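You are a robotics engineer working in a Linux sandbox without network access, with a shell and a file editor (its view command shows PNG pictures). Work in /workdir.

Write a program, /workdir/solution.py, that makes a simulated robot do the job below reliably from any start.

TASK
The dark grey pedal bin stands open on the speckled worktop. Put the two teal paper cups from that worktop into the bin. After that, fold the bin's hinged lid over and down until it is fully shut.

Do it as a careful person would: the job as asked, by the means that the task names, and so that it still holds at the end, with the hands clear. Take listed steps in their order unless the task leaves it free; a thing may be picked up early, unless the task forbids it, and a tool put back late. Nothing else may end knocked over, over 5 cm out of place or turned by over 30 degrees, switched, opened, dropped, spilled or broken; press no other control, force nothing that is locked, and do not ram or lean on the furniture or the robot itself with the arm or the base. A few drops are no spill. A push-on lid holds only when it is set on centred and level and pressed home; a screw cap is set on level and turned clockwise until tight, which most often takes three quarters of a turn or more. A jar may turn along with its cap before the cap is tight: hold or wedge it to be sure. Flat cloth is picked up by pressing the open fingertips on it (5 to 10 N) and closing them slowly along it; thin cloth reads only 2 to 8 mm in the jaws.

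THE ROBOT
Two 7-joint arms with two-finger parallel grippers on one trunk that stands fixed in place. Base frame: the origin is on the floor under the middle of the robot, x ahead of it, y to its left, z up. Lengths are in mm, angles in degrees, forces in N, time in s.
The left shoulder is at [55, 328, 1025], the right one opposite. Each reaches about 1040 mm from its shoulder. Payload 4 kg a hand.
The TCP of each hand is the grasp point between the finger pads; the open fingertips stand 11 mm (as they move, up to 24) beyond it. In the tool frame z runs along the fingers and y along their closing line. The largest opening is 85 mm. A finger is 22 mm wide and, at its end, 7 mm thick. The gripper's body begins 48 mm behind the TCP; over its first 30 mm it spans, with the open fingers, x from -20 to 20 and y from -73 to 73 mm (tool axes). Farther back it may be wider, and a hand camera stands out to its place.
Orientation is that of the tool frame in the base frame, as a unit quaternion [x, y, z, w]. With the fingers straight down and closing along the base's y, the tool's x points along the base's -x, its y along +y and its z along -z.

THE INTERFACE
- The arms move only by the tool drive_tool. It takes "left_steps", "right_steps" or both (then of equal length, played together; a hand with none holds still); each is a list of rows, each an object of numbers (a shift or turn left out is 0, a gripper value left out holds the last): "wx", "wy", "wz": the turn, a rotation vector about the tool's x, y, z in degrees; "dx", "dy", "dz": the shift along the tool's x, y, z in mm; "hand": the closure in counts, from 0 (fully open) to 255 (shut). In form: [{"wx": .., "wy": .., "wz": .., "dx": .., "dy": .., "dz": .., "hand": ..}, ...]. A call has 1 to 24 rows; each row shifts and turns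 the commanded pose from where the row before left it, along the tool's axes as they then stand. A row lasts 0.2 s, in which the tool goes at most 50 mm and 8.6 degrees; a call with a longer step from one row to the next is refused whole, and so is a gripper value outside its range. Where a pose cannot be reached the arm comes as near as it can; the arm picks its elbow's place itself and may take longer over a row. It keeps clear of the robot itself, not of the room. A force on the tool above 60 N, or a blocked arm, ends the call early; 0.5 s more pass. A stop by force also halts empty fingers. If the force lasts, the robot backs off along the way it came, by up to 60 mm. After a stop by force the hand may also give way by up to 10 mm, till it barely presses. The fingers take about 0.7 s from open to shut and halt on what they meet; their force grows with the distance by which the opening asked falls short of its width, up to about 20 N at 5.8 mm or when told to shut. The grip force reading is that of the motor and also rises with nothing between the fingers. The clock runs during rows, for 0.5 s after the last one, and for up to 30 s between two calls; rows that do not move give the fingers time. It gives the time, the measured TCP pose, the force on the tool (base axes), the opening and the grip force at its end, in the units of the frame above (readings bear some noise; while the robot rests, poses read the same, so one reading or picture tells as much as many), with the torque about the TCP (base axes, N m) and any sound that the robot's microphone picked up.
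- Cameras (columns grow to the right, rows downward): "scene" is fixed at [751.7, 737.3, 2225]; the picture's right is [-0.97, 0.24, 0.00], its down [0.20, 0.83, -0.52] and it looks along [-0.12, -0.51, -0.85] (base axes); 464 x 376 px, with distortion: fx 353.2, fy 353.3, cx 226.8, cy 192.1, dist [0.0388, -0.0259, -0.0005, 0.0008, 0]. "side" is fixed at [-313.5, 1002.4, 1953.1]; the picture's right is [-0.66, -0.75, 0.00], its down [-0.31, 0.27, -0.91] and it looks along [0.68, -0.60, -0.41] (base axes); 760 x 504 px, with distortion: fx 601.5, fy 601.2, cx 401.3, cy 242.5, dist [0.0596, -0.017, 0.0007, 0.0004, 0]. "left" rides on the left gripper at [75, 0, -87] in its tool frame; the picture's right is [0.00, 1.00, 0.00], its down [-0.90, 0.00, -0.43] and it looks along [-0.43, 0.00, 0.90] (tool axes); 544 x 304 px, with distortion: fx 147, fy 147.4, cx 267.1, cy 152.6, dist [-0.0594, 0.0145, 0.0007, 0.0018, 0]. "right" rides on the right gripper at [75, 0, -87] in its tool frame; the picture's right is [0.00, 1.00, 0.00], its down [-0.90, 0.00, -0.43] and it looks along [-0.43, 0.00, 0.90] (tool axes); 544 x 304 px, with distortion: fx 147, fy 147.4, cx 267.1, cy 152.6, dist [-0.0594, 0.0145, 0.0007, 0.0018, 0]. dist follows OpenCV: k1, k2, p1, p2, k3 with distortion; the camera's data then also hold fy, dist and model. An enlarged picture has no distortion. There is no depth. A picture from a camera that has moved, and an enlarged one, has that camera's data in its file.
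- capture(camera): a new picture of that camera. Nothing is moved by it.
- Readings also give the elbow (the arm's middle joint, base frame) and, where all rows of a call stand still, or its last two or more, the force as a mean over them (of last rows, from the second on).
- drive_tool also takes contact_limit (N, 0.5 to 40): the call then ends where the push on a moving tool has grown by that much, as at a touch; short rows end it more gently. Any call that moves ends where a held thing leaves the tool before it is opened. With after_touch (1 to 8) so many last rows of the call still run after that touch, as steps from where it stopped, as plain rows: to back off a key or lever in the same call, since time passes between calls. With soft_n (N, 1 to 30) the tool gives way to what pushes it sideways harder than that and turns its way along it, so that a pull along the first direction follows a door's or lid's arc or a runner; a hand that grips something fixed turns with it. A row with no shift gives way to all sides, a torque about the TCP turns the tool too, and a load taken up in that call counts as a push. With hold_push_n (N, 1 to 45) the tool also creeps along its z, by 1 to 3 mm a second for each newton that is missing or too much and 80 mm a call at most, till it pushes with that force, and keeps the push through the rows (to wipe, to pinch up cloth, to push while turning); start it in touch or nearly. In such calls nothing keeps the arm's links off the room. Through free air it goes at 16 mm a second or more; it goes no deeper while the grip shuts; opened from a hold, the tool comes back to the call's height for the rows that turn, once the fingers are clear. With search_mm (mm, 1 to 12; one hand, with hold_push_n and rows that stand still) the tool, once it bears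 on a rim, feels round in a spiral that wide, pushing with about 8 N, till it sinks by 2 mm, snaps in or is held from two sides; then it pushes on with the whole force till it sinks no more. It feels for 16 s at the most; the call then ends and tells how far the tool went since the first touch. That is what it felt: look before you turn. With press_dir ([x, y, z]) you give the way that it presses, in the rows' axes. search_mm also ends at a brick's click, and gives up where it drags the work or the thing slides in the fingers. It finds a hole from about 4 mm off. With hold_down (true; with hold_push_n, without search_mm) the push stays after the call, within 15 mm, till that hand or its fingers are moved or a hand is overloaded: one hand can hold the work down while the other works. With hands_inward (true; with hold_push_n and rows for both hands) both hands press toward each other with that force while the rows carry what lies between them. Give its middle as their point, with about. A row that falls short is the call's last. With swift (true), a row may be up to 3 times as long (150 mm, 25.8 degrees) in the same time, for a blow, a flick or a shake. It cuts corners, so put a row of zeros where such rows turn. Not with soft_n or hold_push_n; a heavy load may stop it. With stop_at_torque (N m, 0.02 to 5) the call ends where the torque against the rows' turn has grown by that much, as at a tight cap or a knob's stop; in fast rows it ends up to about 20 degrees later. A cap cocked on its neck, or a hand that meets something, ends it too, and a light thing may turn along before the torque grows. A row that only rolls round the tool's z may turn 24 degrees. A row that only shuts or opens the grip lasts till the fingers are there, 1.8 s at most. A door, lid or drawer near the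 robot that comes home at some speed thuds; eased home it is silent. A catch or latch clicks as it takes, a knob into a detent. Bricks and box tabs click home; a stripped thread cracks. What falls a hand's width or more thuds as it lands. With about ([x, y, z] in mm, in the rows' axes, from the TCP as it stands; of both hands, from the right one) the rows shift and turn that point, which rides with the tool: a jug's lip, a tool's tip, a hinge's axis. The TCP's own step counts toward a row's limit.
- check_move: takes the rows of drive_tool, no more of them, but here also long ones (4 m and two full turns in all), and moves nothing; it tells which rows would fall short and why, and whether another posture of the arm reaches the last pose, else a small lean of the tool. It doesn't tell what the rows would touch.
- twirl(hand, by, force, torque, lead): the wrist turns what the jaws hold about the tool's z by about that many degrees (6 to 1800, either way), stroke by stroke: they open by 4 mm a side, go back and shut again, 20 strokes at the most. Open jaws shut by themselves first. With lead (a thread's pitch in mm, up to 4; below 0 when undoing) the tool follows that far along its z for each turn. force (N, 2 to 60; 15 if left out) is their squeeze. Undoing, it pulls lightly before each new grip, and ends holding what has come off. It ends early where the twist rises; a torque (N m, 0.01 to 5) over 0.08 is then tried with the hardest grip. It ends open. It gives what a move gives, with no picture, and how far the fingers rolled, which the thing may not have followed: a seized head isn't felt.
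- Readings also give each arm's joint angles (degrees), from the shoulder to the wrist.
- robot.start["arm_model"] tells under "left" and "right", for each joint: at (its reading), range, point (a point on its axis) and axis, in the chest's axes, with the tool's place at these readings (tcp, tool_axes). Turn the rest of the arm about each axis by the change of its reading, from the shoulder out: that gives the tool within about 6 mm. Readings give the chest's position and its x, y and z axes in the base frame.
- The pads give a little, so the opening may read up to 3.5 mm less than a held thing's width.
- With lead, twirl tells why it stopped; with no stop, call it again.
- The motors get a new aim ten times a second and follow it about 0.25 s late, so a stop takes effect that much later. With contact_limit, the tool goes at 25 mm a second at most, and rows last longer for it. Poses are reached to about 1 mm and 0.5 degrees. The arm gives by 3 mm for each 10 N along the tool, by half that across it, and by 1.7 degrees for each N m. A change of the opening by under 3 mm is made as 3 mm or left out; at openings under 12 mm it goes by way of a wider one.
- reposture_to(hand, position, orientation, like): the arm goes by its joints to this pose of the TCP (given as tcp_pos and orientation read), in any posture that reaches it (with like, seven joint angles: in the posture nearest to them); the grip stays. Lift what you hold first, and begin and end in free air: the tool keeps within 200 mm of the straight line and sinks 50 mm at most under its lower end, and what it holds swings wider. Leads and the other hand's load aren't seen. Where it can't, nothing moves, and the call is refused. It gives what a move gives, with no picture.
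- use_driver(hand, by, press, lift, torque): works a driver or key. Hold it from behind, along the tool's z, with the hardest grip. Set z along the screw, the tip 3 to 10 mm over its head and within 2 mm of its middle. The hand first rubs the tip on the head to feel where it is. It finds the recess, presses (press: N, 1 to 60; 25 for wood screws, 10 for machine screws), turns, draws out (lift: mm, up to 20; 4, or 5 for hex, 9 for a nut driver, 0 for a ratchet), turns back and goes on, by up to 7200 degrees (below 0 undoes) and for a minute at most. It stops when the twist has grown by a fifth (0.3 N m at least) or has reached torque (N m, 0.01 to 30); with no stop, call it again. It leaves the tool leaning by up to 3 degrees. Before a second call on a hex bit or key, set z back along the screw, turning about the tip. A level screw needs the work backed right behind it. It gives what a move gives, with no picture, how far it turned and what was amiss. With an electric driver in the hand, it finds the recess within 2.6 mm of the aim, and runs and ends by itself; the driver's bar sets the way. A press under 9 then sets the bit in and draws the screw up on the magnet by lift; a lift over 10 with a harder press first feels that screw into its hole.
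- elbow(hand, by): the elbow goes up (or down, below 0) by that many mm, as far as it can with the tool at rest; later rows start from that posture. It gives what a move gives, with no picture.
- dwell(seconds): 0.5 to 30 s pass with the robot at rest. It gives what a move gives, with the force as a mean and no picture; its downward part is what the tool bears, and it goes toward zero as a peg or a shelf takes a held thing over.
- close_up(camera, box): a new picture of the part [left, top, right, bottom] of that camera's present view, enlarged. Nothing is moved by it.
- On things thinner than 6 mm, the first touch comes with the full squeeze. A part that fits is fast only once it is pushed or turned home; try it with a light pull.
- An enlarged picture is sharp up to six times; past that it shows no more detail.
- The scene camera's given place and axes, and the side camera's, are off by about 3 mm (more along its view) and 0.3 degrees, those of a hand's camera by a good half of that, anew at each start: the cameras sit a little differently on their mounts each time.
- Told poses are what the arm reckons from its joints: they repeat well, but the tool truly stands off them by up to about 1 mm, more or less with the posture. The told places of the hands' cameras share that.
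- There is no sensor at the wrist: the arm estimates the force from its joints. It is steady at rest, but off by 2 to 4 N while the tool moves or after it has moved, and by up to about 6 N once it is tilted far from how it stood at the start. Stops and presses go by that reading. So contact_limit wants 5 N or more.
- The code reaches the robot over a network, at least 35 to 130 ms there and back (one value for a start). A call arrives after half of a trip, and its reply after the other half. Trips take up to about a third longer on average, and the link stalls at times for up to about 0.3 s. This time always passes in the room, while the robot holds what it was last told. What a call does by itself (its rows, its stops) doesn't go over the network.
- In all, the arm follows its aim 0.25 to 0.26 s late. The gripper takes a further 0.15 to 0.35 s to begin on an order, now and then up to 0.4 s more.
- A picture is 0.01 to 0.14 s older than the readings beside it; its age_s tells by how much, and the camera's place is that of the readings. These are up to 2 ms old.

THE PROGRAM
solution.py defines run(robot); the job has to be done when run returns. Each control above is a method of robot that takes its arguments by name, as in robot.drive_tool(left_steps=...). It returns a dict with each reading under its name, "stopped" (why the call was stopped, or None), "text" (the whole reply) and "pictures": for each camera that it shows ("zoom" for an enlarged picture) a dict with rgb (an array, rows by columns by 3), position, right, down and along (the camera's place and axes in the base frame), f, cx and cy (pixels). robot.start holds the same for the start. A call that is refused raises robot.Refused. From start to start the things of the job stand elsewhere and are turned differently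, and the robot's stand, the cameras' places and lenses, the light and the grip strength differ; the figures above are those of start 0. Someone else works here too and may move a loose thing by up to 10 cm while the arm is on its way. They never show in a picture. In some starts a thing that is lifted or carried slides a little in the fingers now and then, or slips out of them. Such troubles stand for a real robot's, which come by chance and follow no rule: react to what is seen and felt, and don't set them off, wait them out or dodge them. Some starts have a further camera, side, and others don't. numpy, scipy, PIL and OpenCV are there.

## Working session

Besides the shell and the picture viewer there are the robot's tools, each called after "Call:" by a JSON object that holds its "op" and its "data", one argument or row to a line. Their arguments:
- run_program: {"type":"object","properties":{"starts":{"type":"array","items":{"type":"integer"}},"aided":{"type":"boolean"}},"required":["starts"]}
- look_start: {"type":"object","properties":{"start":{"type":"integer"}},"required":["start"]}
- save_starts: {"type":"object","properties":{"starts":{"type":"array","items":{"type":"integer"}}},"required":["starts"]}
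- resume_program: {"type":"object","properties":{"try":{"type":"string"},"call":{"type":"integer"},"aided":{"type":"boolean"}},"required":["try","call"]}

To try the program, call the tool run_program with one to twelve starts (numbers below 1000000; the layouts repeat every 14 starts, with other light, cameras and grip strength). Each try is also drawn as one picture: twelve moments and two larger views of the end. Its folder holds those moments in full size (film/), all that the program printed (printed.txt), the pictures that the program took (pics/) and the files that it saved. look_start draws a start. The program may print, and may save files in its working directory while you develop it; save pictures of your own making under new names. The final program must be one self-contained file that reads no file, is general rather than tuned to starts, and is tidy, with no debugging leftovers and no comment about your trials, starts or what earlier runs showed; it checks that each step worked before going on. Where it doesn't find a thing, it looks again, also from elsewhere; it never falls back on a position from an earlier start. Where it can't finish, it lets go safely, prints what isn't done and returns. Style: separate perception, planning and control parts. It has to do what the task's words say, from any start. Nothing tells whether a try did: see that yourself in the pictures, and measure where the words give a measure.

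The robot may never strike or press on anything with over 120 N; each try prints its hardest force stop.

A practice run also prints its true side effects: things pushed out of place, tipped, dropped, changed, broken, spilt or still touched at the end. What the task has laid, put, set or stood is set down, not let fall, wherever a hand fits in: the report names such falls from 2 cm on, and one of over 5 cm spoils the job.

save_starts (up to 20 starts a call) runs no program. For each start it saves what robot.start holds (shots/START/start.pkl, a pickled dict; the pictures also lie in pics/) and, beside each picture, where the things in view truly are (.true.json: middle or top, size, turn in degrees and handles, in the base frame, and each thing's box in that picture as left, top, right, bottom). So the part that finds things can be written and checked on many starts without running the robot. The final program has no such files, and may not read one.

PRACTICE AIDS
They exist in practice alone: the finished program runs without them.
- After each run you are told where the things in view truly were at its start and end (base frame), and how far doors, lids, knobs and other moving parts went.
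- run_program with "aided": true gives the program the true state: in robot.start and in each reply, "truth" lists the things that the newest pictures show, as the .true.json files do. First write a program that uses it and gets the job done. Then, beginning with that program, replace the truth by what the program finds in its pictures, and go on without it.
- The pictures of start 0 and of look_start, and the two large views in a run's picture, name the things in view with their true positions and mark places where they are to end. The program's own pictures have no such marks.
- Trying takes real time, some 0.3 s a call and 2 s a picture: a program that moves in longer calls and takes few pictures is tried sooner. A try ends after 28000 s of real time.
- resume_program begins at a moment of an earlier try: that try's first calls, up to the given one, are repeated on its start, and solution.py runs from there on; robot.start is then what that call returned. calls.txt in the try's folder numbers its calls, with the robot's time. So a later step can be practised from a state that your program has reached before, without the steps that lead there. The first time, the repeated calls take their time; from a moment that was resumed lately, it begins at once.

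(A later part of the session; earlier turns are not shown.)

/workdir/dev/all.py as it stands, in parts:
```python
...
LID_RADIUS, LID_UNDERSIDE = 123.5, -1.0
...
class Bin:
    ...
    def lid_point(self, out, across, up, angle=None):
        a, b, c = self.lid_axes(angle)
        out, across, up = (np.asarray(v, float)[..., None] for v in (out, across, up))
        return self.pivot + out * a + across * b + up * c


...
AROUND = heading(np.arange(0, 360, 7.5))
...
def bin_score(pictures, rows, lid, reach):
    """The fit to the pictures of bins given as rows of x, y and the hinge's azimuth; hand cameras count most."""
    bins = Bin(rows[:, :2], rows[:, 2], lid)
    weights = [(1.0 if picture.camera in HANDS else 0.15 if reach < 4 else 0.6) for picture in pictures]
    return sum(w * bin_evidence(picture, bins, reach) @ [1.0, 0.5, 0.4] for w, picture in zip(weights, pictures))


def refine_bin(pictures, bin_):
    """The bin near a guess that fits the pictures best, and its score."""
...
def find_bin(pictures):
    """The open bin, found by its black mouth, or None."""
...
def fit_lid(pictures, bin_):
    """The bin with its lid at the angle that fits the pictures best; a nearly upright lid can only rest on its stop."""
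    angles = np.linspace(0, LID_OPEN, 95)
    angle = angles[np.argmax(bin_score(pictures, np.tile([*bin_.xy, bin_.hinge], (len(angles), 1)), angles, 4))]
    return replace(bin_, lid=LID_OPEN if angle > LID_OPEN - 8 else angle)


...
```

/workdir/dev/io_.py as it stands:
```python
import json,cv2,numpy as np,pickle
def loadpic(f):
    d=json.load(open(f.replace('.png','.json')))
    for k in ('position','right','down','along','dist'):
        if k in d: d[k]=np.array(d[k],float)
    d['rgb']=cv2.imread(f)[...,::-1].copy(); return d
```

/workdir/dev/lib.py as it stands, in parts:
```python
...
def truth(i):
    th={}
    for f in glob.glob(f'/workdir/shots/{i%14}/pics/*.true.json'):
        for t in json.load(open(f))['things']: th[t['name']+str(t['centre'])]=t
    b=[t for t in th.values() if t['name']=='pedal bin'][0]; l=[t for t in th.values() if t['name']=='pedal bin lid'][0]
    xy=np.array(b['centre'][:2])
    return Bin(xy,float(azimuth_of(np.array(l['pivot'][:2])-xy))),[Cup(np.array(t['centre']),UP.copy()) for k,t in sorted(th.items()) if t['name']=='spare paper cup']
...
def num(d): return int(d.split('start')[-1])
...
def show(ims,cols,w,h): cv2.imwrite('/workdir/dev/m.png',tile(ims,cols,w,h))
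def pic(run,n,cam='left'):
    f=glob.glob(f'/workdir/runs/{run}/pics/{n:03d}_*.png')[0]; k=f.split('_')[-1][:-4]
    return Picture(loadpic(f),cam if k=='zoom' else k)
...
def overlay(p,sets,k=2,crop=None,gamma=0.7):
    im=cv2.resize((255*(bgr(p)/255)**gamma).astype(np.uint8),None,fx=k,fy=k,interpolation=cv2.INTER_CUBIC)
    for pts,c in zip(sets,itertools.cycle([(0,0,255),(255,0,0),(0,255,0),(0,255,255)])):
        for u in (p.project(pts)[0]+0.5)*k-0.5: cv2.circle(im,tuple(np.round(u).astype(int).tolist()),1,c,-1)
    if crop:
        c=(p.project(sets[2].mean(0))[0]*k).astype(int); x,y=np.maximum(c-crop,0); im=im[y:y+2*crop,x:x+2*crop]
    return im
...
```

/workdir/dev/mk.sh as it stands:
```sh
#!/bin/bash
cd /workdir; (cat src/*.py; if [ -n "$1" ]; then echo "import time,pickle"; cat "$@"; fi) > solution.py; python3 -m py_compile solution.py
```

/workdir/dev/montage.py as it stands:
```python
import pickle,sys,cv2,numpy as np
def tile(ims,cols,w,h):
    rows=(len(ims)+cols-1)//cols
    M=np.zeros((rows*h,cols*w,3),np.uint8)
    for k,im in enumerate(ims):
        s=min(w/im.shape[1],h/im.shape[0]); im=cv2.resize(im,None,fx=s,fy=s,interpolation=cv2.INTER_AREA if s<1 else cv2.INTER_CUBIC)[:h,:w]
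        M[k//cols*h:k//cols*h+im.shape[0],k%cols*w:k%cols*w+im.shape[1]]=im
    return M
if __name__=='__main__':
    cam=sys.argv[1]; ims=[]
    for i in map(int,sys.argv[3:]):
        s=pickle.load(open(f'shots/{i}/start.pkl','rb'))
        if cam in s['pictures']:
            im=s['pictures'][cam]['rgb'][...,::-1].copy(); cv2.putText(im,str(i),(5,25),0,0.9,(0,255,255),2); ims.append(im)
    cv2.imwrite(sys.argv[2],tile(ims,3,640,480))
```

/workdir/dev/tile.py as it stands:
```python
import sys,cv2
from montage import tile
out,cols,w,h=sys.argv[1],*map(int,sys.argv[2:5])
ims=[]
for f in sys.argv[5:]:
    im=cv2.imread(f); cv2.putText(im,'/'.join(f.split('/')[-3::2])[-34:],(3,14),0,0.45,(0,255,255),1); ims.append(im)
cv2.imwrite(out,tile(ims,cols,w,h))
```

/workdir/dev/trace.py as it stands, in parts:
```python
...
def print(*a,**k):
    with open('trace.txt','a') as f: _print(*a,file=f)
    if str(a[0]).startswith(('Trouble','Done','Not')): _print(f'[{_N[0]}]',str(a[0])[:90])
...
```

```bash
cd /workdir; dev/mk.sh; cmp solution.py dev/final_046.py && echo same; sed -n 160,222p runs/064_start4900/calls.txt | awk '{printf "%s:%s:%s ", $1,$2,$4}' | fold -w 220; echo; ls runs/064_start4900/pics | grep png | tail -34 | tr '\n' ' '; echo; cat dev/lib.py | head -50; cat dev/t_lid2.py
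```

```text
same
160:304.0:capture 161:304.1:capture 162:322.1:drive_tool 163:324.2:reposture_to 164:326.1:reposture_to 165:327.4:reposture_to 166:328.2:reposture_to 167:329.6:elbow 168:329.7:capture 169:329.9:capture 170:330.0:capture 1
71:347.1:reposture_to 172:347.2:capture 173:347.4:capture 174:347.5:capture 175:364.5:reposture_to 176:365.4:reposture_to 177:366.9:elbow 178:367.0:capture 179:367.1:capture 180:367.3:capture 181:371.6:reposture_to 182:3
73.6:reposture_to 183:375.0:reposture_to 184:375.1:capture 185:375.3:capture 186:375.4:capture 187:393.2:reposture_to 188:395.1:reposture_to 189:396.2:reposture_to 190:397.0:reposture_to 191:398.4:elbow 192:398.5:capture
 193:398.7:capture 194:398.8:capture 195:415.8:reposture_to 196:416.6:reposture_to 197:418.0:elbow 198:418.2:capture 199:418.3:capture 200:418.5:capture 201:426.2:drive_tool 202:431.6:drive_tool 203:437.1:drive_tool 204:
442.5:drive_tool 205:443.3:drive_tool 206:443.5:capture 207:443.6:capture 208:443.8:capture 209:446.9:drive_tool 210:448.8:reposture_to 211:450.8:reposture_to 212:452.8:reposture_to 213:454.0:reposture_to 214:458.1:drive
_tool 215:460.4:drive_tool 216:462.5:reposture_to 217:464.6:reposture_to 218:466.6:reposture_to 219:468.6:reposture_to 220:468.7:capture 221:468.9:capture 222:469.0:capture 
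157_left.png 158_right.png 159_scene.png 160_left.png 161_zoom.png 179_left.png 180_zoom.png 186_left.png 187_right.png 188_scene.png 196_left.png 197_right.png 198_scene.png 200_left.png 201_right.png 202_scene.png 207_left.png 208_right.png 209_scene.png 213_left.png 214_right.png 215_scene.png 222_left.png 223_right.png 224_scene.png 228_left.png 229_right.png 230_scene.png 237_left.png 238_right.png 239_scene.png 252_left.png 253_right.png 254_scene.png 
import glob,json,pickle,time,sys,os
os.environ.setdefault('OPENBLAS_NUM_THREADS','1')
import numpy as np
np.set_printoptions(precision=1,suppress=True,linewidth=170)
exec(compile(''.join(open(f).read() for f in sorted(glob.glob('/workdir/src/*.py'))),'/workdir/dev/all.py','exec'))
open('/workdir/dev/all.py','w').write(''.join(open(f).read() for f in sorted(glob.glob('/workdir/src/*.py'))))
DBG=os.environ.get("DBG")
def start(i): return pickle.load(open(f'/workdir/shots/{i}/start.pkl','rb'))
def truth(i):
    th={}
    for f in glob.glob(f'/workdir/shots/{i%14}/pics/*.true.json'):
        for t in json.load(open(f))['things']: th[t['name']+str(t['centre'])]=t
    b=[t for t in th.values() if t['name']=='pedal bin'][0]; l=[t for t in th.values() if t['name']=='pedal bin lid'][0]
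    xy=np.array(b['centre'][:2])
    return Bin(xy,float(azimuth_of(np.array(l['pivot'][:2])-xy))),[Cup(np.array(t['centre']),UP.copy()) for k,t in sorted(th.items()) if t['name']=='spare paper cup']
import cv2
from io_ import loadpic
from montage import tile
SURV=[f'/workdir/runs/012_start{i}' for i in (14,16,17,19,20,21,22,23,24,25,26,27)]+['/workdir/runs/008_start1','/workdir/runs/008_start4']
def num(d): return int(d.split('start')[-1])
def pics(d,pat='*',first=0): return [Picture(loadpic(f),f.split('_')[-1][:-4]) for f in sorted(glob.glob(f'{d}/pics/{pat}.png')) if int(os.path.basename(f)[:3])>=first]
def bgr(p): return np.clip(p.rgb[...,::-1],0,255).astype(np.uint8).copy()
def show(ims,cols,w,h): cv2.imwrite('/workdir/dev/m.png',tile(ims,cols,w,h))
def pic(run,n,cam='left'):
    f=glob.glob(f'/workdir/runs/{run}/pics/{n:03d}_*.png')[0]; k=f.split('_')[-1][:-4]
    return Picture(loadpic(f),cam if k=='zoom' else k)
def cup_rings(c):
    f=unit(np.cross(c.axis,[.6,.8,.01])); rad=AROUND[:,:1]*f+AROUND[:,1:2]*np.cross(c.axis,f)
    return [c.middle+s*c.axis+r*rad for s,r in ((CUP_HALF-1.5,CUP_LIP),(-CUP_HALF,CUP_FOOT),(CUP_BAND[0],cup_radius(CUP_BAND[0])),(CUP_BAND[1],cup_radius(CUP_BAND[1])))]
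def overlay(p,sets,k=2,crop=None,gamma=0.7):
    im=cv2.resize((255*(bgr(p)/255)**gamma).astype(np.uint8),None,fx=k,fy=k,interpolation=cv2.INTER_CUBIC)
    for pts,c in zip(sets,itertools.cycle([(0,0,255),(255,0,0),(0,255,0),(0,255,255)])):
        for u in (p.project(pts)[0]+0.5)*k-0.5: cv2.circle(im,tuple(np.round(u).astype(int).tolist()),1,c,-1)
    if crop:
        c=(p.project(sets[2].mean(0))[0]*k).astype(int); x,y=np.maximum(c-crop,0); im=im[y:y+2*crop,x:x+2*crop]
    return im
def tool_of(p):
    A=p.axes@np.array([[0,1,0],[-.902,0,-.431],[-.431,0,.902]]); return p.position-A@[75,0,-87],A
def surveyed(i):
    d=pickle.load(open(glob.glob(f'/workdir/runs/03[45]_start{i}/survey.pkl')[0],'rb'))
    P=lambda kind:[Picture(p,c) for k,c,p in d['rec'] if k==kind]
    return P('view'),P('zoom'),P('wide'),Bin(*d['bin']),[Cup(*c) for c in d['cups']]
from lib import *
run='045_start3508'
ims=[]
for cam in (0,1):
    p=pic(run,393+cam); sets=[]
    for a in (94,90):
        b=Bin(np.array([671,-275.]),-78.,a)
        sets.append(b.lid_point(LID_RADIUS+LID_RADIUS*AROUND[:,0],LID_RADIUS*AROUND[:,1],LID_UNDERSIDE+0*AROUND[:,0]))
    ims.append(overlay(p,sets,k=2))
show(ims,2,900,503)
# clearance of a lying cup from the finger links
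s,t=np.meshgrid(np.linspace(-39,39,79),np.radians(np.arange(0,360,3)))
rad=np.where(s>36,36,cup_radius(s))
cup=resting_cups(np.array([0,0,0.]),CUP_LEAN,0); e1=np.array([0,1.,0]); e2=np.cross(cup.axis,e1)
pts=(cup.middle+s[...,None]*cup.axis+rad[...,None]*(np.cos(t)[...,None]*e1+np.sin(t)[...,None]*e2)).reshape(-1,3)
for side in (1,-1):
  for lean in (0,20,30,40,50,60):
    out=[]
    for off in (-8,0,8,16,24):
        A=leaning_tool(0 if side>0 else 180,lean); l=(pts-(cup.middle+off*cup.axis+4*UP))@A
        w=2*np.abs(l[(np.abs(l[:,0])<11)&(np.abs(l[:,2])<18),1]).max()-5
        th=np.arcsin((50.2-(85.4-w)/2-13.2)/57.5); top=-77.5+57.5*np.cos(th)
        m=(np.abs(l[:,0])<19.5)&(l[:,2]<top+6)
        free=13.2+(np.minimum(l[m,2],top)+77.5)*np.tan(th)-6/np.cos(th)
        out.append(f"{off:3d}: w{w:.0f} {(free-np.abs(l[m,1])).min(initial=99):5.1f}")
    print(side,lean,' | '.join(out))
```

```bash
cd /workdir/dev; cat > t_lid3.py <<'E'
from lib import *
run='064_start4900'
b=truth(4900)[0]; print(b)
ims=[]
for n in (186,196,200,207,213,222,228):
    views=[pic(run,n+k) for k in range(3)]
    angles=np.linspace(0,94,95)
    sc=bin_score(views,np.tile([*b.xy,b.hinge],(95,1)),angles,4)
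    f=find_bin(views)
    fits=[refine_bin(views,fit_lid(views,x)) for x in (b,f) if x is not None]
    print(n,'best',angles[np.argmax(sc)],np.round(sc[[94,90,86,82,78,70]]*100,1),[(x.xy,round(x.hinge,1),x.lid,round(s,3)) for x,s in fits])
    if n in (196,207):
        for p in views:
            sets=[]
            for a in (94,angles[np.argmax(sc)]):
                c=replace(b,lid=a)
                sets.append(c.lid_point(LID_RADIUS+LID_RADIUS*AROUND[:,0],LID_RADIUS*AROUND[:,1],LID_UNDERSIDE+0*AROUND[:,0]))
            ims.append(overlay(p,sets,k=2))
show(ims,3,560,330)
E
PYTHONPATH=.:$PYTHONPATH python3 t_lid3.py
```

```text
Bin(xy=array([685.,  99.]), hinge=70.83982687801874, lid=94.0)
186 best 94.0 [169.2 152.2 149.  141.4 137.9 129.7] [(array([684.1, 101.7]), np.float64(72.5), 94.0, np.float64(1.273)), (array([683.9, 101.8]), np.float64(72.5), 94.0, np.float64(1.272))]
196 best 94.0 [129.5 113.8 109.9 100.9  91.4  79.5] [(array([690.4, 107.4]), np.float64(71.0), 94.0, np.float64(1.073)), (array([690.5, 107.5]), np.float64(70.9), 94.0, np.float64(1.074))]
200 best 94.0 [133.5 126.1 107.8  93.7  87.9  78.4] [(array([686.5, 101.1]), np.float64(74.7), 94.0, np.float64(1.083)), (array([686.6, 101.2]), np.float64(74.8), 94.0, np.float64(1.083))]
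207 best 94.0 [133.7 119.4 110.2 105.5  95.6  85.1] [(array([689.8, 107.1]), np.float64(70.7), 94.0, np.float64(1.078)), (array([689.9, 106.9]), np.float64(71.0), 94.0, np.float64(1.078))]
213 best 94.0 [166.1 149.2 146.3 138.1 135.2 126.8] [(array([684.1, 102. ]), np.float64(72.9), 94.0, np.float64(1.239)), (array([683.9, 102.1]), np.float64(73.0), 94.0, np.float64(1.24))]
222 best 94.0 [131.2 115.5 111.9 102.1  92.8  80.8] [(array([690.1, 107.4]), np.float64(70.8), 94.0, np.float64(1.077)), (array([690.2, 107.5]), np.float64(70.8), 94.0, np.float64(1.077))]
228 best 94.0 [129.3 122.5 110.9  94.5  85.4  79.9] [(array([690.4, 108. ]), np.float64(71.1), 94.0, np.float64(1.111)), (array([690.5, 107.8]), np.float64(71.2), 94.0, np.float64(1.111))]
```

View /workdir/dev/m.png

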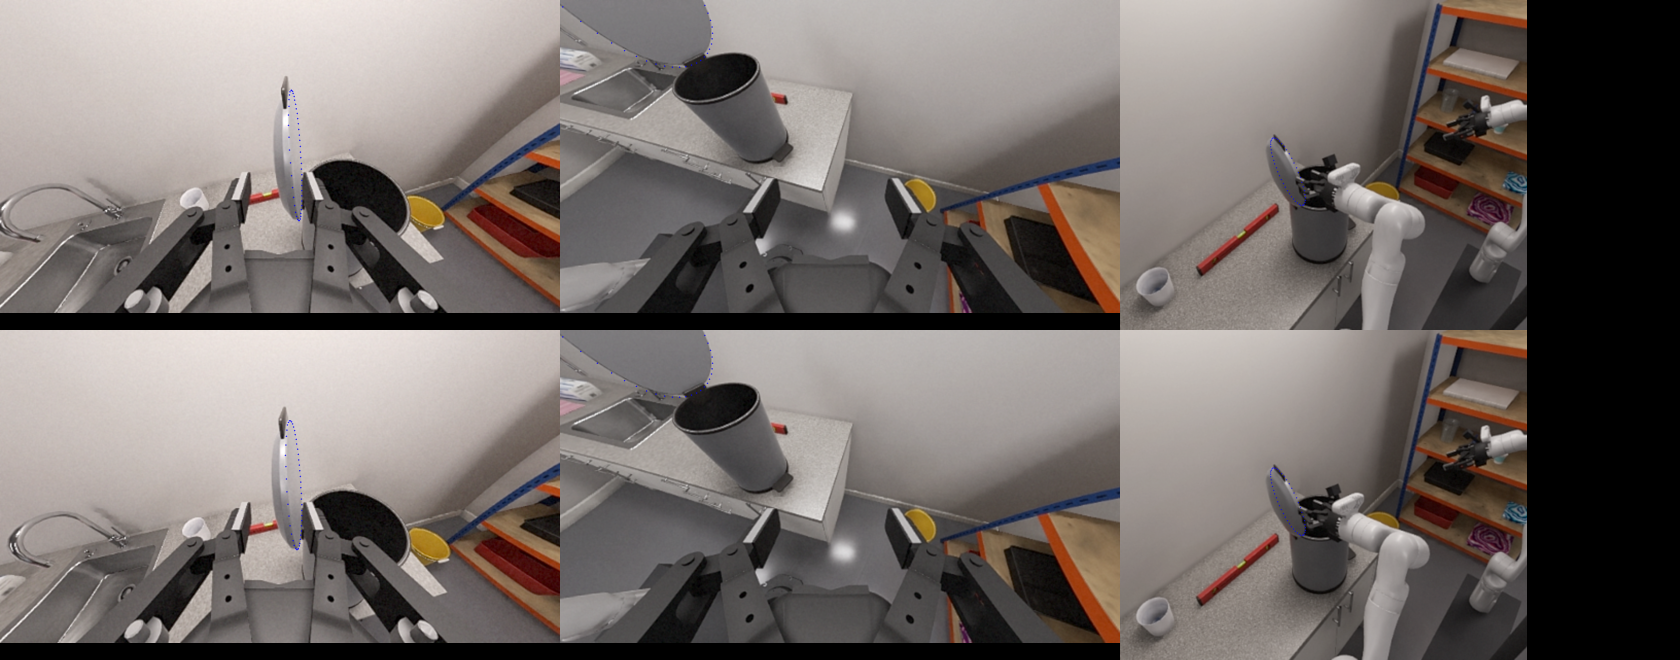

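```bash
cd /workdir/dev; cat > t_lid4.py <<'E'
from lib import *
d=sys.argv[1]; noside=len(sys.argv)>2
run=os.path.basename(d); b=truth(num(d))[0]
fs={int(os.path.basename(f)[:3]):f.split('_')[-1][:-4] for f in glob.glob(d+'/pics/*.png')}
sets=[n for n in sorted(fs) if n>0 and [fs.get(n+k) for k in range(3)]==['left','right','scene']]
def shift(x,y): return max(np.linalg.norm(x.lid_point(o,0,0)-y.lid_point(o,0,0)) for o in (0,2*LID_RADIUS))
out=[]; past=[]
for n in sets:
    views=[pic(run,n+k) for k in range(3+(fs.get(n+3)=='side' and not noside))]
    f=fit_lid(views,b)
    if f.lid<80: break
    x=refine_bin(views,f)[0]
    j=refine_bin(views+past[:8],x)[0]
    past=views+past
    out.append(f"{shift(x,b):.0f}/{shift(j,b):.0f}")
print(run,'noside' if noside else '',' '.join(out))
E
nproc; (ls -d ../runs/06[23]_start42* | xargs -P 4 -I{} env PYTHONPATH=.:$PYTHONPATH python3 t_lid4.py {} | sort; ls -d ../runs/06[234]_start4* | xargs -P 4 -I{} env PYTHONPATH=.:$PYTHONPATH python3 t_lid4.py {} n | sort)
```

```text
2
062_start4200  1/1 2/1 1/0 2/0 1/1 1/1 1/5 1/1 3/1 1/1
062_start4201  1/1 1/1 1/1 0/1 0/1 0/0 1/1 0/1 1/1
062_start4202  2/2 2/2 2/2 2/2 2/2 2/2 1/2 2/2 2/2 1/2
062_start4203  1/1 2/2 2/2 2/2 1/2 2/2 2/2 2/2
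062_start4204  5/5 2/5 5/5 5/5 4/4 4/4 4/4 5/4 5/4 4/4
062_start4205  5/5 6/5 5/5 6/6 5/4 5/6
062_start4206  2/2 2/1 1/2 1/2 2/2 1/2 2/2 4/2
063_start4207  2/2 2/1 2/1 2/1 2/2 2/2 2/2 1/1
063_start4208  3/3 4/3 3/3 4/3 3/3 3/3 7/3
063_start4209  5/5 3/4 6/5 6/5 5/6 3/5 5/4 7/4
063_start4210  4/3 4/3 5/4 5/5 5/5 8/3 4/5 5/4
063_start4211  0/0 0/0 0/0 1/0 0/0 0/0 1/1 0/1 1/1
063_start4212  3/3 3/3 2/3 3/3 3/3 3/3
063_start4213  2/2 9/2 2/2 6/8 2/8 5/5
062_start4200 noside 1/1 2/1 1/1 2/1 1/1 1/1 1/1 1/1 1/1 1/1
062_start4201 noside 1/1 1/1 1/1 1/1 1/1 0/1 1/1 0/1 1/1
062_start4202 noside 2/2 2/2 2/2 2/2 2/2 2/2 2/2 2/2 2/2 1/2
062_start4203 noside 1/1 2/2 2/2 2/2 1/2 2/2 2/2 1/2
062_start4204 noside 4/4 2/5 5/5 5/5 4/5 5/4 4/4 5/4 5/5 4/4
062_start4205 noside 6/6 6/6 6/6 7/6 6/6 6/6
062_start4206 noside 2/2 2/2 3/2 3/2 3/2 0/2 2/2 4/2
063_start4207 noside 2/2 2/1 2/1 2/2 2/2 2/2 2/2 2/2
063_start4208 noside 3/3 5/3 3/3 4/3 3/3 3/3 3/3
063_start4209 noside 5/5 3/5 6/5 6/5 5/5 3/5 5/4 5/4
063_start4210 noside 3/5 5/4 6/5 5/5 5/5 8/6 3/4 6/4
063_start4211 noside 0/0 0/0 1/0 1/0 1/0 0/0 1/0 1/1 1/0
063_start4212 noside 3/3 3/3 2/3 3/3 3/3 3/3
063_start4213 noside 2/2 3/2 2/2 12/2 2/2 6/6
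064_start4900 noside 8/6 12/10 13/10 8/10 6/10 11/10 6/10 10/10 9/10 9/10 7/14 10/14 10/10
064_start4902 noside 1/1 0/0 1/1 1/1 1/1 1/1 0/1 0/1 1/0 1/0 1/1 1/1
064_start4904 noside 2/2 4/2 2/2 2/2 2/2 1/2
064_start4906 noside 2/2 3/2 2/2 3/2 2/2 4/2
064_start4908 noside 4/4 3/3 4/3 4/4 4/3 4/4 5/4 4/4 2/3
064_start4910 noside 2/2 2/2 2/2 2/2 2/2 2/3 3/3
064_start4912 noside 1/1 4/1 2/2 4/2 1/2 1/2
```

```bash
cd /workdir; cmp solution.py dev/final_046.py && echo "final file in place"
```

```text
final file in place
```

Call:
{"op": "run_program", "data": {
  "starts": [7001,7003,7005,7007,7009,7011,7013,7016,7022,7028]
}}

```text
start 7001: the program ran to its end; ended at 1047 s after 518 calls; force stops 0; side effects: none; picture: runs/065_start7001/film.png
truly, at the start (base frame, mm): spare paper cup middle [925.0, 264.0, 949.0], turned -137.0 degrees; pedal bin middle [659.0, -89.0, 1082.0], turned -138.0 degrees; spare paper cup middle [846.0, 177.0, 949.0], turned -5.0 degrees; pedal bin lid middle [759.0, -198.0, 1384.0], turned to 94.0 degrees (shut 0.0, open 94.0); pedal middle [558.0, 22.0, 949.0], turned to -0.0 degrees (shut 0.0, open 6.0)
truly, at the end (base frame, mm): spare paper cup middle [675.0, -133.0, 973.0], turned 150.0 degrees; pedal bin middle [659.0, -89.0, 1082.0], turned -138.0 degrees; spare paper cup middle [659.0, -47.0, 973.0], turned 5.0 degrees; pedal bin lid middle [658.0, -88.0, 1273.0], turned to -0.0 degrees (shut 0.0, open 94.0)
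truly, parts that move: pedal bin lid turns from 0 (shut) to 94 (open) degrees: 94 at the start, -0 to 94 on the way, -0 at the end; pedal turns from 0 (shut) to 6 (open) degrees: -0 at the start, -0 to -0 on the way, -0 at the end; top right studio unit drawer slides from 0 (shut) to 475 (open) mm: 0 at the start, 0 to 0 on the way, 0 at the end
Trouble: the right arm took another posture than planned.
Trouble: the right arm took another posture than planned.
Trouble: the right arm took another posture than planned.
Trouble: the right arm took another posture than planned.
Trouble: the right arm took another posture than planned.
Trouble: the right arm took another posture than planned.
Trouble: the right arm took another posture than planned.
Trouble: the right arm took another posture than planned.
Trouble: the right arm took another posture than planned.
Trouble: the right arm took another posture than planned.
Trouble: the right arm took another posture than planned.
Trouble: the right arm took another posture than planned.
Trouble: the right arm took another posture than planned.
Done: both cups are in the bin and its lid is shut.

start 7003: the program ran to its end; ended at 456 s after 251 calls; force stops 0; side effects: none; picture: runs/065_start7003/film.png
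truly, at the start (base frame, mm): spare paper cup middle [685.0, 165.0, 949.0], turned -28.0 degrees; pedal bin middle [638.0, -127.0, 1082.0], turned 0.0 degrees; spare paper cup middle [871.0, 369.0, 949.0], turned 90.0 degrees; pedal bin lid middle [637.0, 21.0, 1384.0], turned to 94.0 degrees (shut 0.0, open 94.0); pedal middle [639.0, -277.0, 949.0], turned to -0.0 degrees (shut 0.0, open 6.0)
truly, at the end (base frame, mm): spare paper cup middle [671.0, -148.0, 973.0], turned -60.0 degrees; pedal bin middle [638.0, -127.0, 1082.0], turned 0.0 degrees; spare paper cup middle [608.0, -79.0, 973.0], turned 145.0 degrees; pedal bin lid middle [638.0, -128.0, 1273.0], turned to -0.0 degrees (shut 0.0, open 94.0)
truly, parts that move: pedal bin lid turns from 0 (shut) to 94 (open) degrees: 94 at the start, -0 to 94 on the way, -0 at the end; pedal turns from 0 (shut) to 6 (open) degrees: -0 at the start, -0 to -0 on the way, -0 at the end; top right studio unit drawer slides from 0 (shut) to 475 (open) mm: 0 at the start, 0 to 0 on the way, 0 at the end; second right studio unit drawer slides from 0 (shut) to 475 (open) mm: 0 at the start, 0 to 0 on the way, 0 at the end
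Done: both cups are in the bin and its lid is shut.

start 7005: the program ran to its end; ended at 394 s after 227 calls; force stops 0; side effects: none; picture: runs/065_start7005/film.png
truly, at the start (base frame, mm): spare paper cup middle [744.0, 175.0, 949.0], turned -72.0 degrees; pedal bin middle [703.0, -215.0, 1082.0], turned -172.0 degrees; spare paper cup middle [848.0, -11.0, 949.0], turned 44.0 degrees; pedal bin lid middle [724.0, -361.0, 1384.0], turned to 94.0 degrees (shut 0.0, open 94.0); pedal middle [682.0, -66.0, 949.0], turned to -0.0 degrees (shut 0.0, open 6.0)
truly, at the end (base frame, mm): spare paper cup middle [729.0, -173.0, 973.0], turned -81.0 degrees; pedal bin middle [703.0, -215.0, 1082.0], turned -172.0 degrees; spare paper cup middle [724.0, -246.0, 973.0], turned 3.0 degrees; pedal bin lid middle [703.0, -214.0, 1273.0], turned to -0.0 degrees (shut 0.0, open 94.0)
truly, parts that move: pedal bin lid turns from 0 (shut) to 94 (open) degrees: 94 at the start, -0 to 94 on the way, -0 at the end; pedal turns from 0 (shut) to 6 (open) degrees: -0 at the start, -0 to -0 on the way, -0 at the end; top right studio unit drawer slides from 0 (shut) to 475 (open) mm: 0 at the start, 0 to 0 on the way, 0 at the end; second right studio unit drawer slides from 0 (shut) to 475 (open) mm: 0 at the start, 0 to 0 on the way, 0 at the end
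Trouble: the cup is no longer as it was.
Done: both cups are in the bin and its lid is shut.

start 7007: the program ran to its end; ended at 429 s after 237 calls; force stops 0; side effects: none; picture: runs/065_start7007/film.png
truly, at the start (base frame, mm): spare paper cup middle [665.0, 331.0, 949.0], turned -64.0 degrees; pedal bin middle [643.0, -186.0, 1082.0], turned 5.0 degrees; spare paper cup middle [936.0, 306.0, 949.0], turned 71.0 degrees; pedal bin lid middle [631.0, -39.0, 1384.0], turned to 94.0 degrees (shut 0.0, open 94.0); pedal middle [655.0, -335.0, 949.0], turned to -0.0 degrees (shut 0.0, open 6.0)
truly, at the end (base frame, mm): spare paper cup middle [624.0, -136.0, 964.0], turned -153.0 degrees; pedal bin middle [643.0, -186.0, 1082.0], turned 5.0 degrees; spare paper cup middle [678.0, -210.0, 973.0], turned -30.0 degrees; pedal bin lid middle [643.0, -187.0, 1273.0], turned to -0.0 degrees (shut 0.0, open 94.0)
truly, parts that move: pedal bin lid turns from 0 (shut) to 94 (open) degrees: 94 at the start, -0 to 94 on the way, -0 at the end; pedal turns from 0 (shut) to 6 (open) degrees: -0 at the start, -0 to -0 on the way, -0 at the end; top right studio unit drawer slides from 0 (shut) to 475 (open) mm: 0 at the start, 0 to 0 on the way, 0 at the end; second right studio unit drawer slides from 0 (shut) to 475 (open) mm: 0 at the start, 0 to 0 on the way, 0 at the end
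Done: both cups are in the bin and its lid is shut.

start 7009: the program ran to its end; ended at 329 s after 174 calls; force stops 0; side effects: none; picture: runs/065_start7009/film.png
truly, at the start (base frame, mm): spare paper cup middle [649.0, 667.0, 949.0], turned -117.0 degrees; pedal bin middle [680.0, 130.0, 1082.0], turned -11.0 degrees; spare paper cup middle [653.0, 433.0, 949.0], turned 78.0 degrees; pedal bin lid middle [707.0, 275.0, 1384.0], turned to 94.0 degrees (shut 0.0, open 94.0)
truly, at the end (base frame, mm): spare paper cup middle [705.0, 164.0, 973.0], turned -123.0 degrees; pedal bin middle [680.0, 130.0, 1082.0], turned -11.0 degrees; spare paper cup middle [646.0, 104.0, 973.0], turned 29.0 degrees; pedal bin lid middle [680.0, 129.0, 1273.0], turned to -0.0 degrees (shut 0.0, open 94.0)
truly, parts that move: pedal bin lid turns from 0 (shut) to 94 (open) degrees: 94 at the start, -0 to 94 on the way, -0 at the end; pedal turns from 0 (shut) to 6 (open) degrees: -0 at the start, -0 to -0 on the way, -0 at the end; top right studio unit drawer slides from 0 (shut) to 475 (open) mm: 0 at the start, 0 to 0 on the way, 0 at the end; second right studio unit drawer slides from 0 (shut) to 475 (open) mm: 0 at the start, 0 to 0 on the way, 0 at the end
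Done: both cups are in the bin and its lid is shut.

start 7011: the program ran to its end; ended at 416 s after 237 calls; force stops 0; side effects: none; picture: runs/065_start7011/film.png
truly, at the start (base frame, mm): spare paper cup middle [845.0, 292.0, 949.0], turned -80.0 degrees; pedal bin middle [673.0, -117.0, 1082.0], turned 0.0 degrees; spare paper cup middle [817.0, 127.0, 949.0], turned -1.0 degrees; pedal bin lid middle [672.0, 31.0, 1384.0], turned to 94.0 degrees (shut 0.0, open 94.0); pedal middle [674.0, -267.0, 949.0], turned to -0.0 degrees (shut 0.0, open 6.0)
truly, at the end (base frame, mm): spare paper cup middle [705.0, -158.0, 973.0], turned -143.0 degrees; pedal bin middle [673.0, -117.0, 1082.0], turned 0.0 degrees; spare paper cup middle [649.0, -72.0, 964.0], turned 1.0 degrees; pedal bin lid middle [673.0, -118.0, 1273.0], turned to -0.0 degrees (shut 0.0, open 94.0)
truly, parts that move: pedal bin lid turns from 0 (shut) to 94 (open) degrees: 94 at the start, -0 to 94 on the way, -0 at the end; pedal turns from 0 (shut) to 6 (open) degrees: -0 at the start, -0 to -0 on the way, -0 at the end; top right studio unit drawer slides from 0 (shut) to 475 (open) mm: 0 at the start, 0 to 0 on the way, 0 at the end; second right studio unit drawer slides from 0 (shut) to 475 (open) mm: 0 at the start, 0 to 0 on the way, 0 at the end
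Done: both cups are in the bin and its lid is shut.

start 7013: the program ran to its end; ended at 388 s after 216 calls; force stops 0; side effects: none; picture: runs/065_start7013/film.png
truly, at the start (base frame, mm): spare paper cup middle [535.0, -212.0, 949.0], turned 61.0 degrees; pedal bin middle [610.0, -542.0, 1082.0], turned 144.0 degrees; spare paper cup middle [828.0, -46.0, 949.0], turned 143.0 degrees; pedal bin lid middle [524.0, -662.0, 1384.0], turned to 94.0 degrees (shut 0.0, open 94.0); pedal middle [697.0, -420.0, 949.0], turned to -0.0 degrees (shut 0.0, open 6.0)
truly, at the end (base frame, mm): spare paper cup middle [577.0, -574.0, 973.0], turned 38.0 degrees; pedal bin middle [610.0, -542.0, 1082.0], turned 145.0 degrees; spare paper cup middle [649.0, -550.0, 973.0], turned 121.0 degrees; pedal bin lid middle [611.0, -541.0, 1273.0], turned to -0.0 degrees (shut 0.0, open 94.0)
truly, parts that move: pedal bin lid turns from 0 (shut) to 94 (open) degrees: 94 at the start, -0 to 94 on the way, -0 at the end; pedal turns from 0 (shut) to 6 (open) degrees: -0 at the start, -0 to -0 on the way, -0 at the end; top right studio unit drawer slides from 0 (shut) to 475 (open) mm: 0 at the start, 0 to 0 on the way, 0 at the end; second right studio unit drawer slides from 0 (shut) to 475 (open) mm: 0 at the start, 0 to 0 on the way, 0 at the end
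Trouble: the bin is not where it was.
Done: both cups are in the bin and its lid is shut.

start 7016: the program ran to its end; ended at 479 s after 267 calls; force stops 0; side effects: none; picture: runs/065_start7016/film.png
truly, at the start (base frame, mm): spare paper cup middle [599.0, 459.0, 949.0], turned 108.0 degrees; pedal bin middle [630.0, -126.0, 1082.0], turned 0.0 degrees; spare paper cup middle [945.0, 206.0, 949.0], turned -52.0 degrees; pedal bin lid middle [631.0, 22.0, 1384.0], turned to 94.0 degrees (shut 0.0, open 94.0); pedal middle [629.0, -276.0, 949.0], turned to -0.0 degrees (shut 0.0, open 6.0)
truly, at the end (base frame, mm): spare paper cup middle [616.0, -82.0, 973.0], turned 98.0 degrees; pedal bin middle [630.0, -126.0, 1082.0], turned -1.0 degrees; spare paper cup middle [672.0, -164.0, 973.0], turned -135.0 degrees; pedal bin lid middle [630.0, -127.0, 1273.0], turned to -0.0 degrees (shut 0.0, open 94.0)
truly, parts that move: pedal bin lid turns from 0 (shut) to 94 (open) degrees: 94 at the start, -0 to 94 on the way, -0 at the end; pedal turns from 0 (shut) to 6 (open) degrees: -0 at the start, -0 to -0 on the way, -0 at the end; top right studio unit drawer slides from 0 (shut) to 475 (open) mm: 0 at the start, 0 to 0 on the way, 0 at the end; second right studio unit drawer slides from 0 (shut) to 475 (open) mm: 0 at the start, 0 to 0 on the way, 0 at the end
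Done: both cups are in the bin and its lid is shut.

start 7022: the program ran to its end; ended at 2293 s after 1605 calls; force stops 0; side effects: spare cup broken; picture: runs/065_start7022/film.png
truly, at the start (base frame, mm): spare paper cup middle [838.0, 302.0, 949.0], turned -82.0 degrees; pedal bin middle [671.0, -275.0, 1082.0], turned -168.0 degrees; spare paper cup middle [665.0, 345.0, 949.0], turned 158.0 degrees; pedal bin lid middle [702.0, -420.0, 1384.0], turned to 94.0 degrees (shut 0.0, open 94.0); pedal middle [640.0, -128.0, 949.0], turned to -0.0 degrees (shut 0.0, open 6.0)
truly, at the end (base frame, mm): spare paper cup middle [684.0, -311.0, 973.0], turned -178.0 degrees; pedal bin middle [671.0, -275.0, 1082.0], turned -168.0 degrees; spare paper cup middle [620.0, -18.0, 949.0], turned 152.0 degrees; pedal bin lid middle [702.0, -420.0, 1384.0], turned to 94.0 degrees (shut 0.0, open 94.0)
truly, parts that move: pedal bin lid turns from 0 (shut) to 94 (open) degrees: 94 at the start, 94 to 94 on the way, 94 at the end; pedal turns from 0 (shut) to 6 (open) degrees: -0 at the start, -0 to -0 on the way, -0 at the end; top right studio unit drawer slides from 0 (shut) to 475 (open) mm: 0 at the start, 0 to 0 on the way, 0 at the end; second right studio unit drawer slides from 0 (shut) to 475 (open) mm: 0 at the start, 0 to 0 on the way, 0 at the end; left studio unit cupboard door turns from 0 (shut) to 94 (open) degrees: 0 at the start, 0 to 0 on the way, 0 at the end
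Trouble: the right arm stopped: stopped in row 6 (right hand): the held thing left the tool; the commanded pose is now the measured one.
Trouble: the right arm stopped: stopped (right hand): the held thing left the tool; the commanded pose is now the measured one.
Trouble: the right arm stopped: stopped in row 10 (right hand): the held thing left the tool; the commanded pose is now the measured one.
Trouble: the right arm stopped: stopped in row 10 (right hand): the held thing left the tool; the commanded pose is now the measured one.
Trouble: the right arm stopped: stopped in row 11 (right hand): the held thing left the tool; the commanded pose is now the measured one.
Trouble: a cup is nowhere to be seen.
Trouble: a cup is nowhere to be seen.
Trouble: a cup is nowhere to be seen.
Trouble: a cup is nowhere to be seen.
Trouble: a cup is nowhere to be seen.
Trouble: a cup is nowhere to be seen.
Trouble: a cup is nowhere to be seen.
Trouble: a cup is nowhere to be seen.
Trouble: a cup is nowhere to be seen.
Trouble: a cup is nowhere to be seen.
Trouble: a cup is nowhere to be seen.
Trouble: a cup is nowhere to be seen.
Trouble: a cup is nowhere to be seen.
Trouble: a cup is nowhere to be seen.
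Trouble: a cup is nowhere to be seen.
Not done: 1 of 2 cups are in the bin, and its lid is not known to be shut.

start 7028: the program ran to its end; ended at 336 s after 172 calls; force stops 0; side effects: none; picture: runs/065_start7028/film.png
truly, at the start (base frame, mm): spare paper cup middle [593.0, 364.0, 949.0], turned 87.0 degrees; pedal bin middle [685.0, 99.0, 1082.0], turned -19.0 degrees; spare paper cup middle [831.0, 493.0, 949.0], turned 9.0 degrees; pedal bin lid middle [734.0, 239.0, 1384.0], turned to 94.0 degrees (shut 0.0, open 94.0); pedal middle [636.0, -43.0, 949.0], turned to -0.0 degrees (shut 0.0, open 6.0)
truly, at the end (base frame, mm): spare paper cup middle [704.0, 65.0, 973.0], turned 69.0 degrees; pedal bin middle [685.0, 99.0, 1082.0], turned -19.0 degrees; spare paper cup middle [691.0, 164.0, 973.0], turned -15.0 degrees; pedal bin lid middle [685.0, 98.0, 1273.0], turned to -0.0 degrees (shut 0.0, open 94.0)
truly, parts that move: pedal bin lid turns from 0 (shut) to 94 (open) degrees: 94 at the start, -0 to 94 on the way, -0 at the end; pedal turns from 0 (shut) to 6 (open) degrees: -0 at the start, -0 to -0 on the way, -0 at the end; top right studio unit drawer slides from 0 (shut) to 475 (open) mm: 0 at the start, 0 to 0 on the way, 0 at the end; second right studio unit drawer slides from 0 (shut) to 475 (open) mm: 0 at the start, 0 to 0 on the way, 0 at the end
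Done: both cups are in the bin and its lid is shut.
```

View /workdir/runs/065_start7022/film.png

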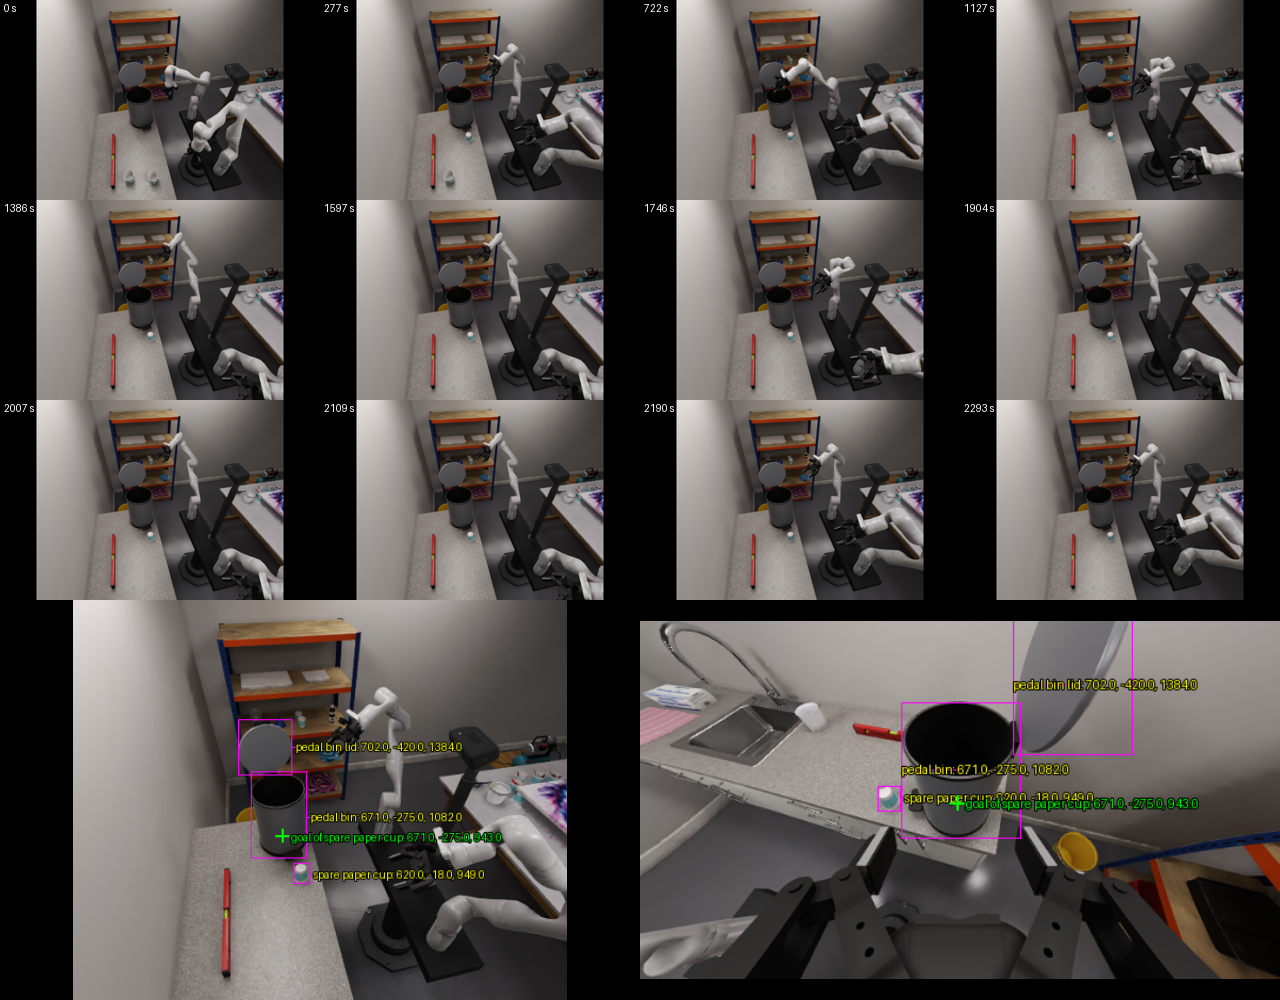

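```bash
cd /workdir; python3 - <<'E'
import itertools
L=[l.split() for l in open('runs/065_start7022/calls.txt')][:520]
ab={'reposture_to':'R','capture':'c','close_up':'z','drive_tool':'D','dwell':'w','elbow':'E'}
out=[]
for k,g in itertools.groupby(L,key=lambda l:l[3]):
    g=list(g); out.append(f"{g[0][0]}{ab[k]}{len(g)}")
print(' '.join(out))
E
cat dev/z.py; cat dev/trace.py; ls runs/065_start7022/pics | grep png | awk -F'[_.]' '$1<560{printf "%d%s ",$1,substr($2,1,2)}' | fold -w 230 | head -12
```

```text
1R15 16c4 20z12 32R7 39c1 40z1 41D1 42c1 43z1 44D7 51R5 56c1 57z1 58R4 62c4 66z12 78R7 85c1 86z1 87D1 88c1 89z1 90D4 94c1 95z1 96R1 97D2 99R6 105c1 106z1 107R4 111c4 115z12 127R4 131c1 132z1 133D1 134c1 135z1 136D2 138w1 139D1 140w1 141D1 142w1 143D1 144w1 145D1 146w1 147D1 148w1 149D1 150w1 151D1 152w1 153D1 154w1 155c1 156z1 157R8 165w1 166c1 167z1 168D3 171R5 176c4 180z12 192R4 196c1 197z1 198D1 199c1 200z1 201D2 203w1 204D1 205w1 206D1 207w1 208D1 209w1 210D1 211w1 212D1 213w1 214D1 215w1 216D1 217w1 218D1 219w1 220D1 221w1 222D1 223w1 224D1 225w1 226D1 227w1 228D1 229w1 230D2 232R6 238c1 239z1 240R5 245c4 249z12 261R4 265c1 266z1 267D1 268c1 269z1 270D2 272w1 273D1 274w1 275D1 276w1 277D1 278w1 279D1 280w1 281D1 282w1 283D1 284w1 285D1 286w1 287D1 288w2 290D1 291w2 293D1 294w2 296D1 297w1 298D1 299w1 300D1 301w1 302D2 304R5 309c1 310z1 311R5 316c4 320z12 332R5 337c1 338z1 339D1 340c1 341z1 342D4 346c1 347z1 348R6 354c1 355z1 356D4 360R5 365c4 369z12 381R3 384E1 385R4 389c1 390z1 391D1 392c1 393z1 394D7 401R6 407c1 408z1 409R4 413c4 417z12 429R6 435c1 436z1 437D1 438c1 439z1 440D4 444c1 445z1 446R8 454c5 459z1 460R3 463D9 472R3 475c1 476z1 477R5 482c4 486z6 492R8 500c4 504z6 510R7 517c4
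import sys,glob,subprocess
fs=[]
for a in sys.argv[1:]:
    if '_' in a: run=a
    else: fs+=glob.glob(f'/workdir/runs/{run}/pics/{int(a):03d}_*.png')
subprocess.run(['python3','/workdir/dev/tile.py','/workdir/dev/m.png','3' if len(fs)<=9 else '4','480','330']+fs)
np.set_printoptions(precision=1,suppress=True,linewidth=170)
_T0=time.time()
_print=print
def print(*a,**k):
    with open('trace.txt','a') as f: _print(*a,file=f)
    if str(a[0]).startswith(('Trouble','Done','Not')): _print(f'[{_N[0]}]',str(a[0])[:90])
def _wrap(cls,name,after):
    f=getattr(cls,name) if not isinstance(cls,dict) else cls[name]
    def g(*a,**k):
        t=time.process_time(); r=f(*a,**k); s=after(r,*a)
        if s is not None: print(f'[{_N[0]}] {name} {time.process_time()-t:.1f}s',s,flush=True)
        return r
    if isinstance(cls,dict): cls[name]=g
    else: setattr(cls,name,g)
_N=[0]
class _Counter:
    def __init__(s,r): s.r=r; s.start=r.start; s.Refused=r.Refused
    def __getattr__(s,n):
        def f(**k):
            _N[0]+=1; r=getattr(s.r,n)(**k)
            if 'heard' in r.get('text',''): print(f'[{_N[0]}]',[l for l in r['text'].split('\n') if 'heard' in l])
            return r
        return f
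_c=lambda c:f'{c.middle} {np.round(c.axis,2).tolist()}'
G=globals()
_wrap(Job,'survey',lambda r,j:f'bin {j.bin.xy} {j.bin.hinge:.1f} cups {[c.middle[:2].round(1).tolist()+[round(float(c.axis[2]),1)] for c in j.cups]}')
_wrap(Job,'look_at_bin',lambda r,j:f'{j.bin.xy} {j.bin.hinge:.1f} lid {j.bin.lid:.0f}')
_wrap(Job,'look_at_cup',lambda r,*a:_c(r))
_wrap(G,'fit_held_cup',lambda r,p,l,*a:None if r is l else f'{r.middle-l.middle} {angle_between(r.axis,l.axis):.0f}deg')
_wrap(Eyes,'cups_in_bin',lambda r,*a:str([c.middle[:2].round().tolist()+[round(float(c.axis[2]),1)] for c in r]))
_wrap(RoutePlanner,'route',lambda r,*a:r and f'{r.grasp.arm.name} lean {angle_between(r.grasp.axes[:,2],-UP):.0f} cost {r.grasp.cost:.0f} spot {r.spot}')
_wrap(Job,'lowering_for',lambda r,*a:f'clr {r.clearance:.1f} fall {r.fall:.1f} tilt {r.tilt:.0f}')
_wrap(Hand,'grip',lambda r,h,*a:f'w {h.width} f {h.squeeze}')
_wrap(Hand,'still_holds',lambda r,h,*a:f'{r} w {h.width} at {h.position}')
_wrap(G,'plan_folding',lambda r,*a:r and f'{r.arm.name} {r.cost:.0f}')
_hop=Hand.hop
def hop(h,q):
    n=_N[0]
    try: _hop(h,q)
    finally:
        if np.abs(h.q-q).max()>8 or _N[0]>n+1: print(f'[{_N[0]}]  hop x{_N[0]-n}',q,'got',h.q)
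Hand.hop=hop
_sd=Hand.set_down
def sd(h,*a):
    q=h.q
    try: _sd(h,*a)
    finally: print(f'[{_N[0]}] set_down',h.position,'cup bottom',(h.held_cup.middle[2]-cup_drop(h.held_cup.axis[2])).round(1),'f',h.squeeze)
Hand.set_down=sd
_run=run
def run(robot):
    _run(_Counter(robot)); print('real',round(time.time()-_T0),'cpu',round(time.process_time()))
0le 0ri 0sc 0si 20le 21ri 22sc 23si 24zo 25zo 26zo 27zo 29zo 30zo 31zo 32zo 33zo 34zo 36zo 37zo 47ri 48zo 51ri 52zo 68ri 69zo 75le 76ri 77sc 78si 79zo 80zo 81zo 82zo 84zo 85zo 86zo 87zo 88zo 89zo 91zo 92zo 102ri 103zo 106ri 107zo 
113ri 114zo 125ri 126zo 132le 133ri 134sc 135si 136zo 137zo 138zo 139zo 140zo 141zo 142zo 144zo 145zo 146zo 147zo 148zo 154le 155zo 157le 158zo 180le 181zo 193le 194zo 204le 205ri 206sc 207si 208zo 209zo 210zo 211zo 212zo 213zo 21
4zo 215zo 216zo 217zo 219zo 220zo 225ri 226zo 229ri 230zo 270ri 271zo 278le 279ri 280sc 281si 282zo 283zo 284zo 285zo 286zo 287zo 288zo 289zo 290zo 291zo 292zo 293zo 299ri 300zo 302ri 303zo 345ri 346zo 353le 354ri 355sc 356si 357z
o 358zo 359zo 360zo 361zo 362zo 363zo 364zo 365zo 366zo 367zo 368zo 375le 376zo 378le 379zo 384le 385zo 393le 394zo 404le 405ri 406sc 407si 408zo 409zo 410zo 411zo 412zo 413zo 414zo 415zo 416zo 417zo 418zo 419zo 429ri 430zo 432ri 
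433zo 447ri 448zo 454le 455ri 456sc 457si 458zo 459zo 460zo 461zo 462zo 463zo 464zo 465zo 466zo 467zo 468zo 469zo 476ri 477zo 480ri 481zo 486ri 487zo 496le 497ri 498sc 499si 500ri 501zo 518ri 519zo 525le 526ri 527sc 528si 529zo 53
0zo 531zo 532zo 533zo 534zo 543le 544ri 545sc 546si 547zo 548zo 549zo 550zo 551zo 552zo 
```

```bash
cd /workdir; python3 dev/z.py 065_start7022 69 114 155 158 181 194 226 230 300 303 357 358 359 529 530 531
```

```text
(no output)
```

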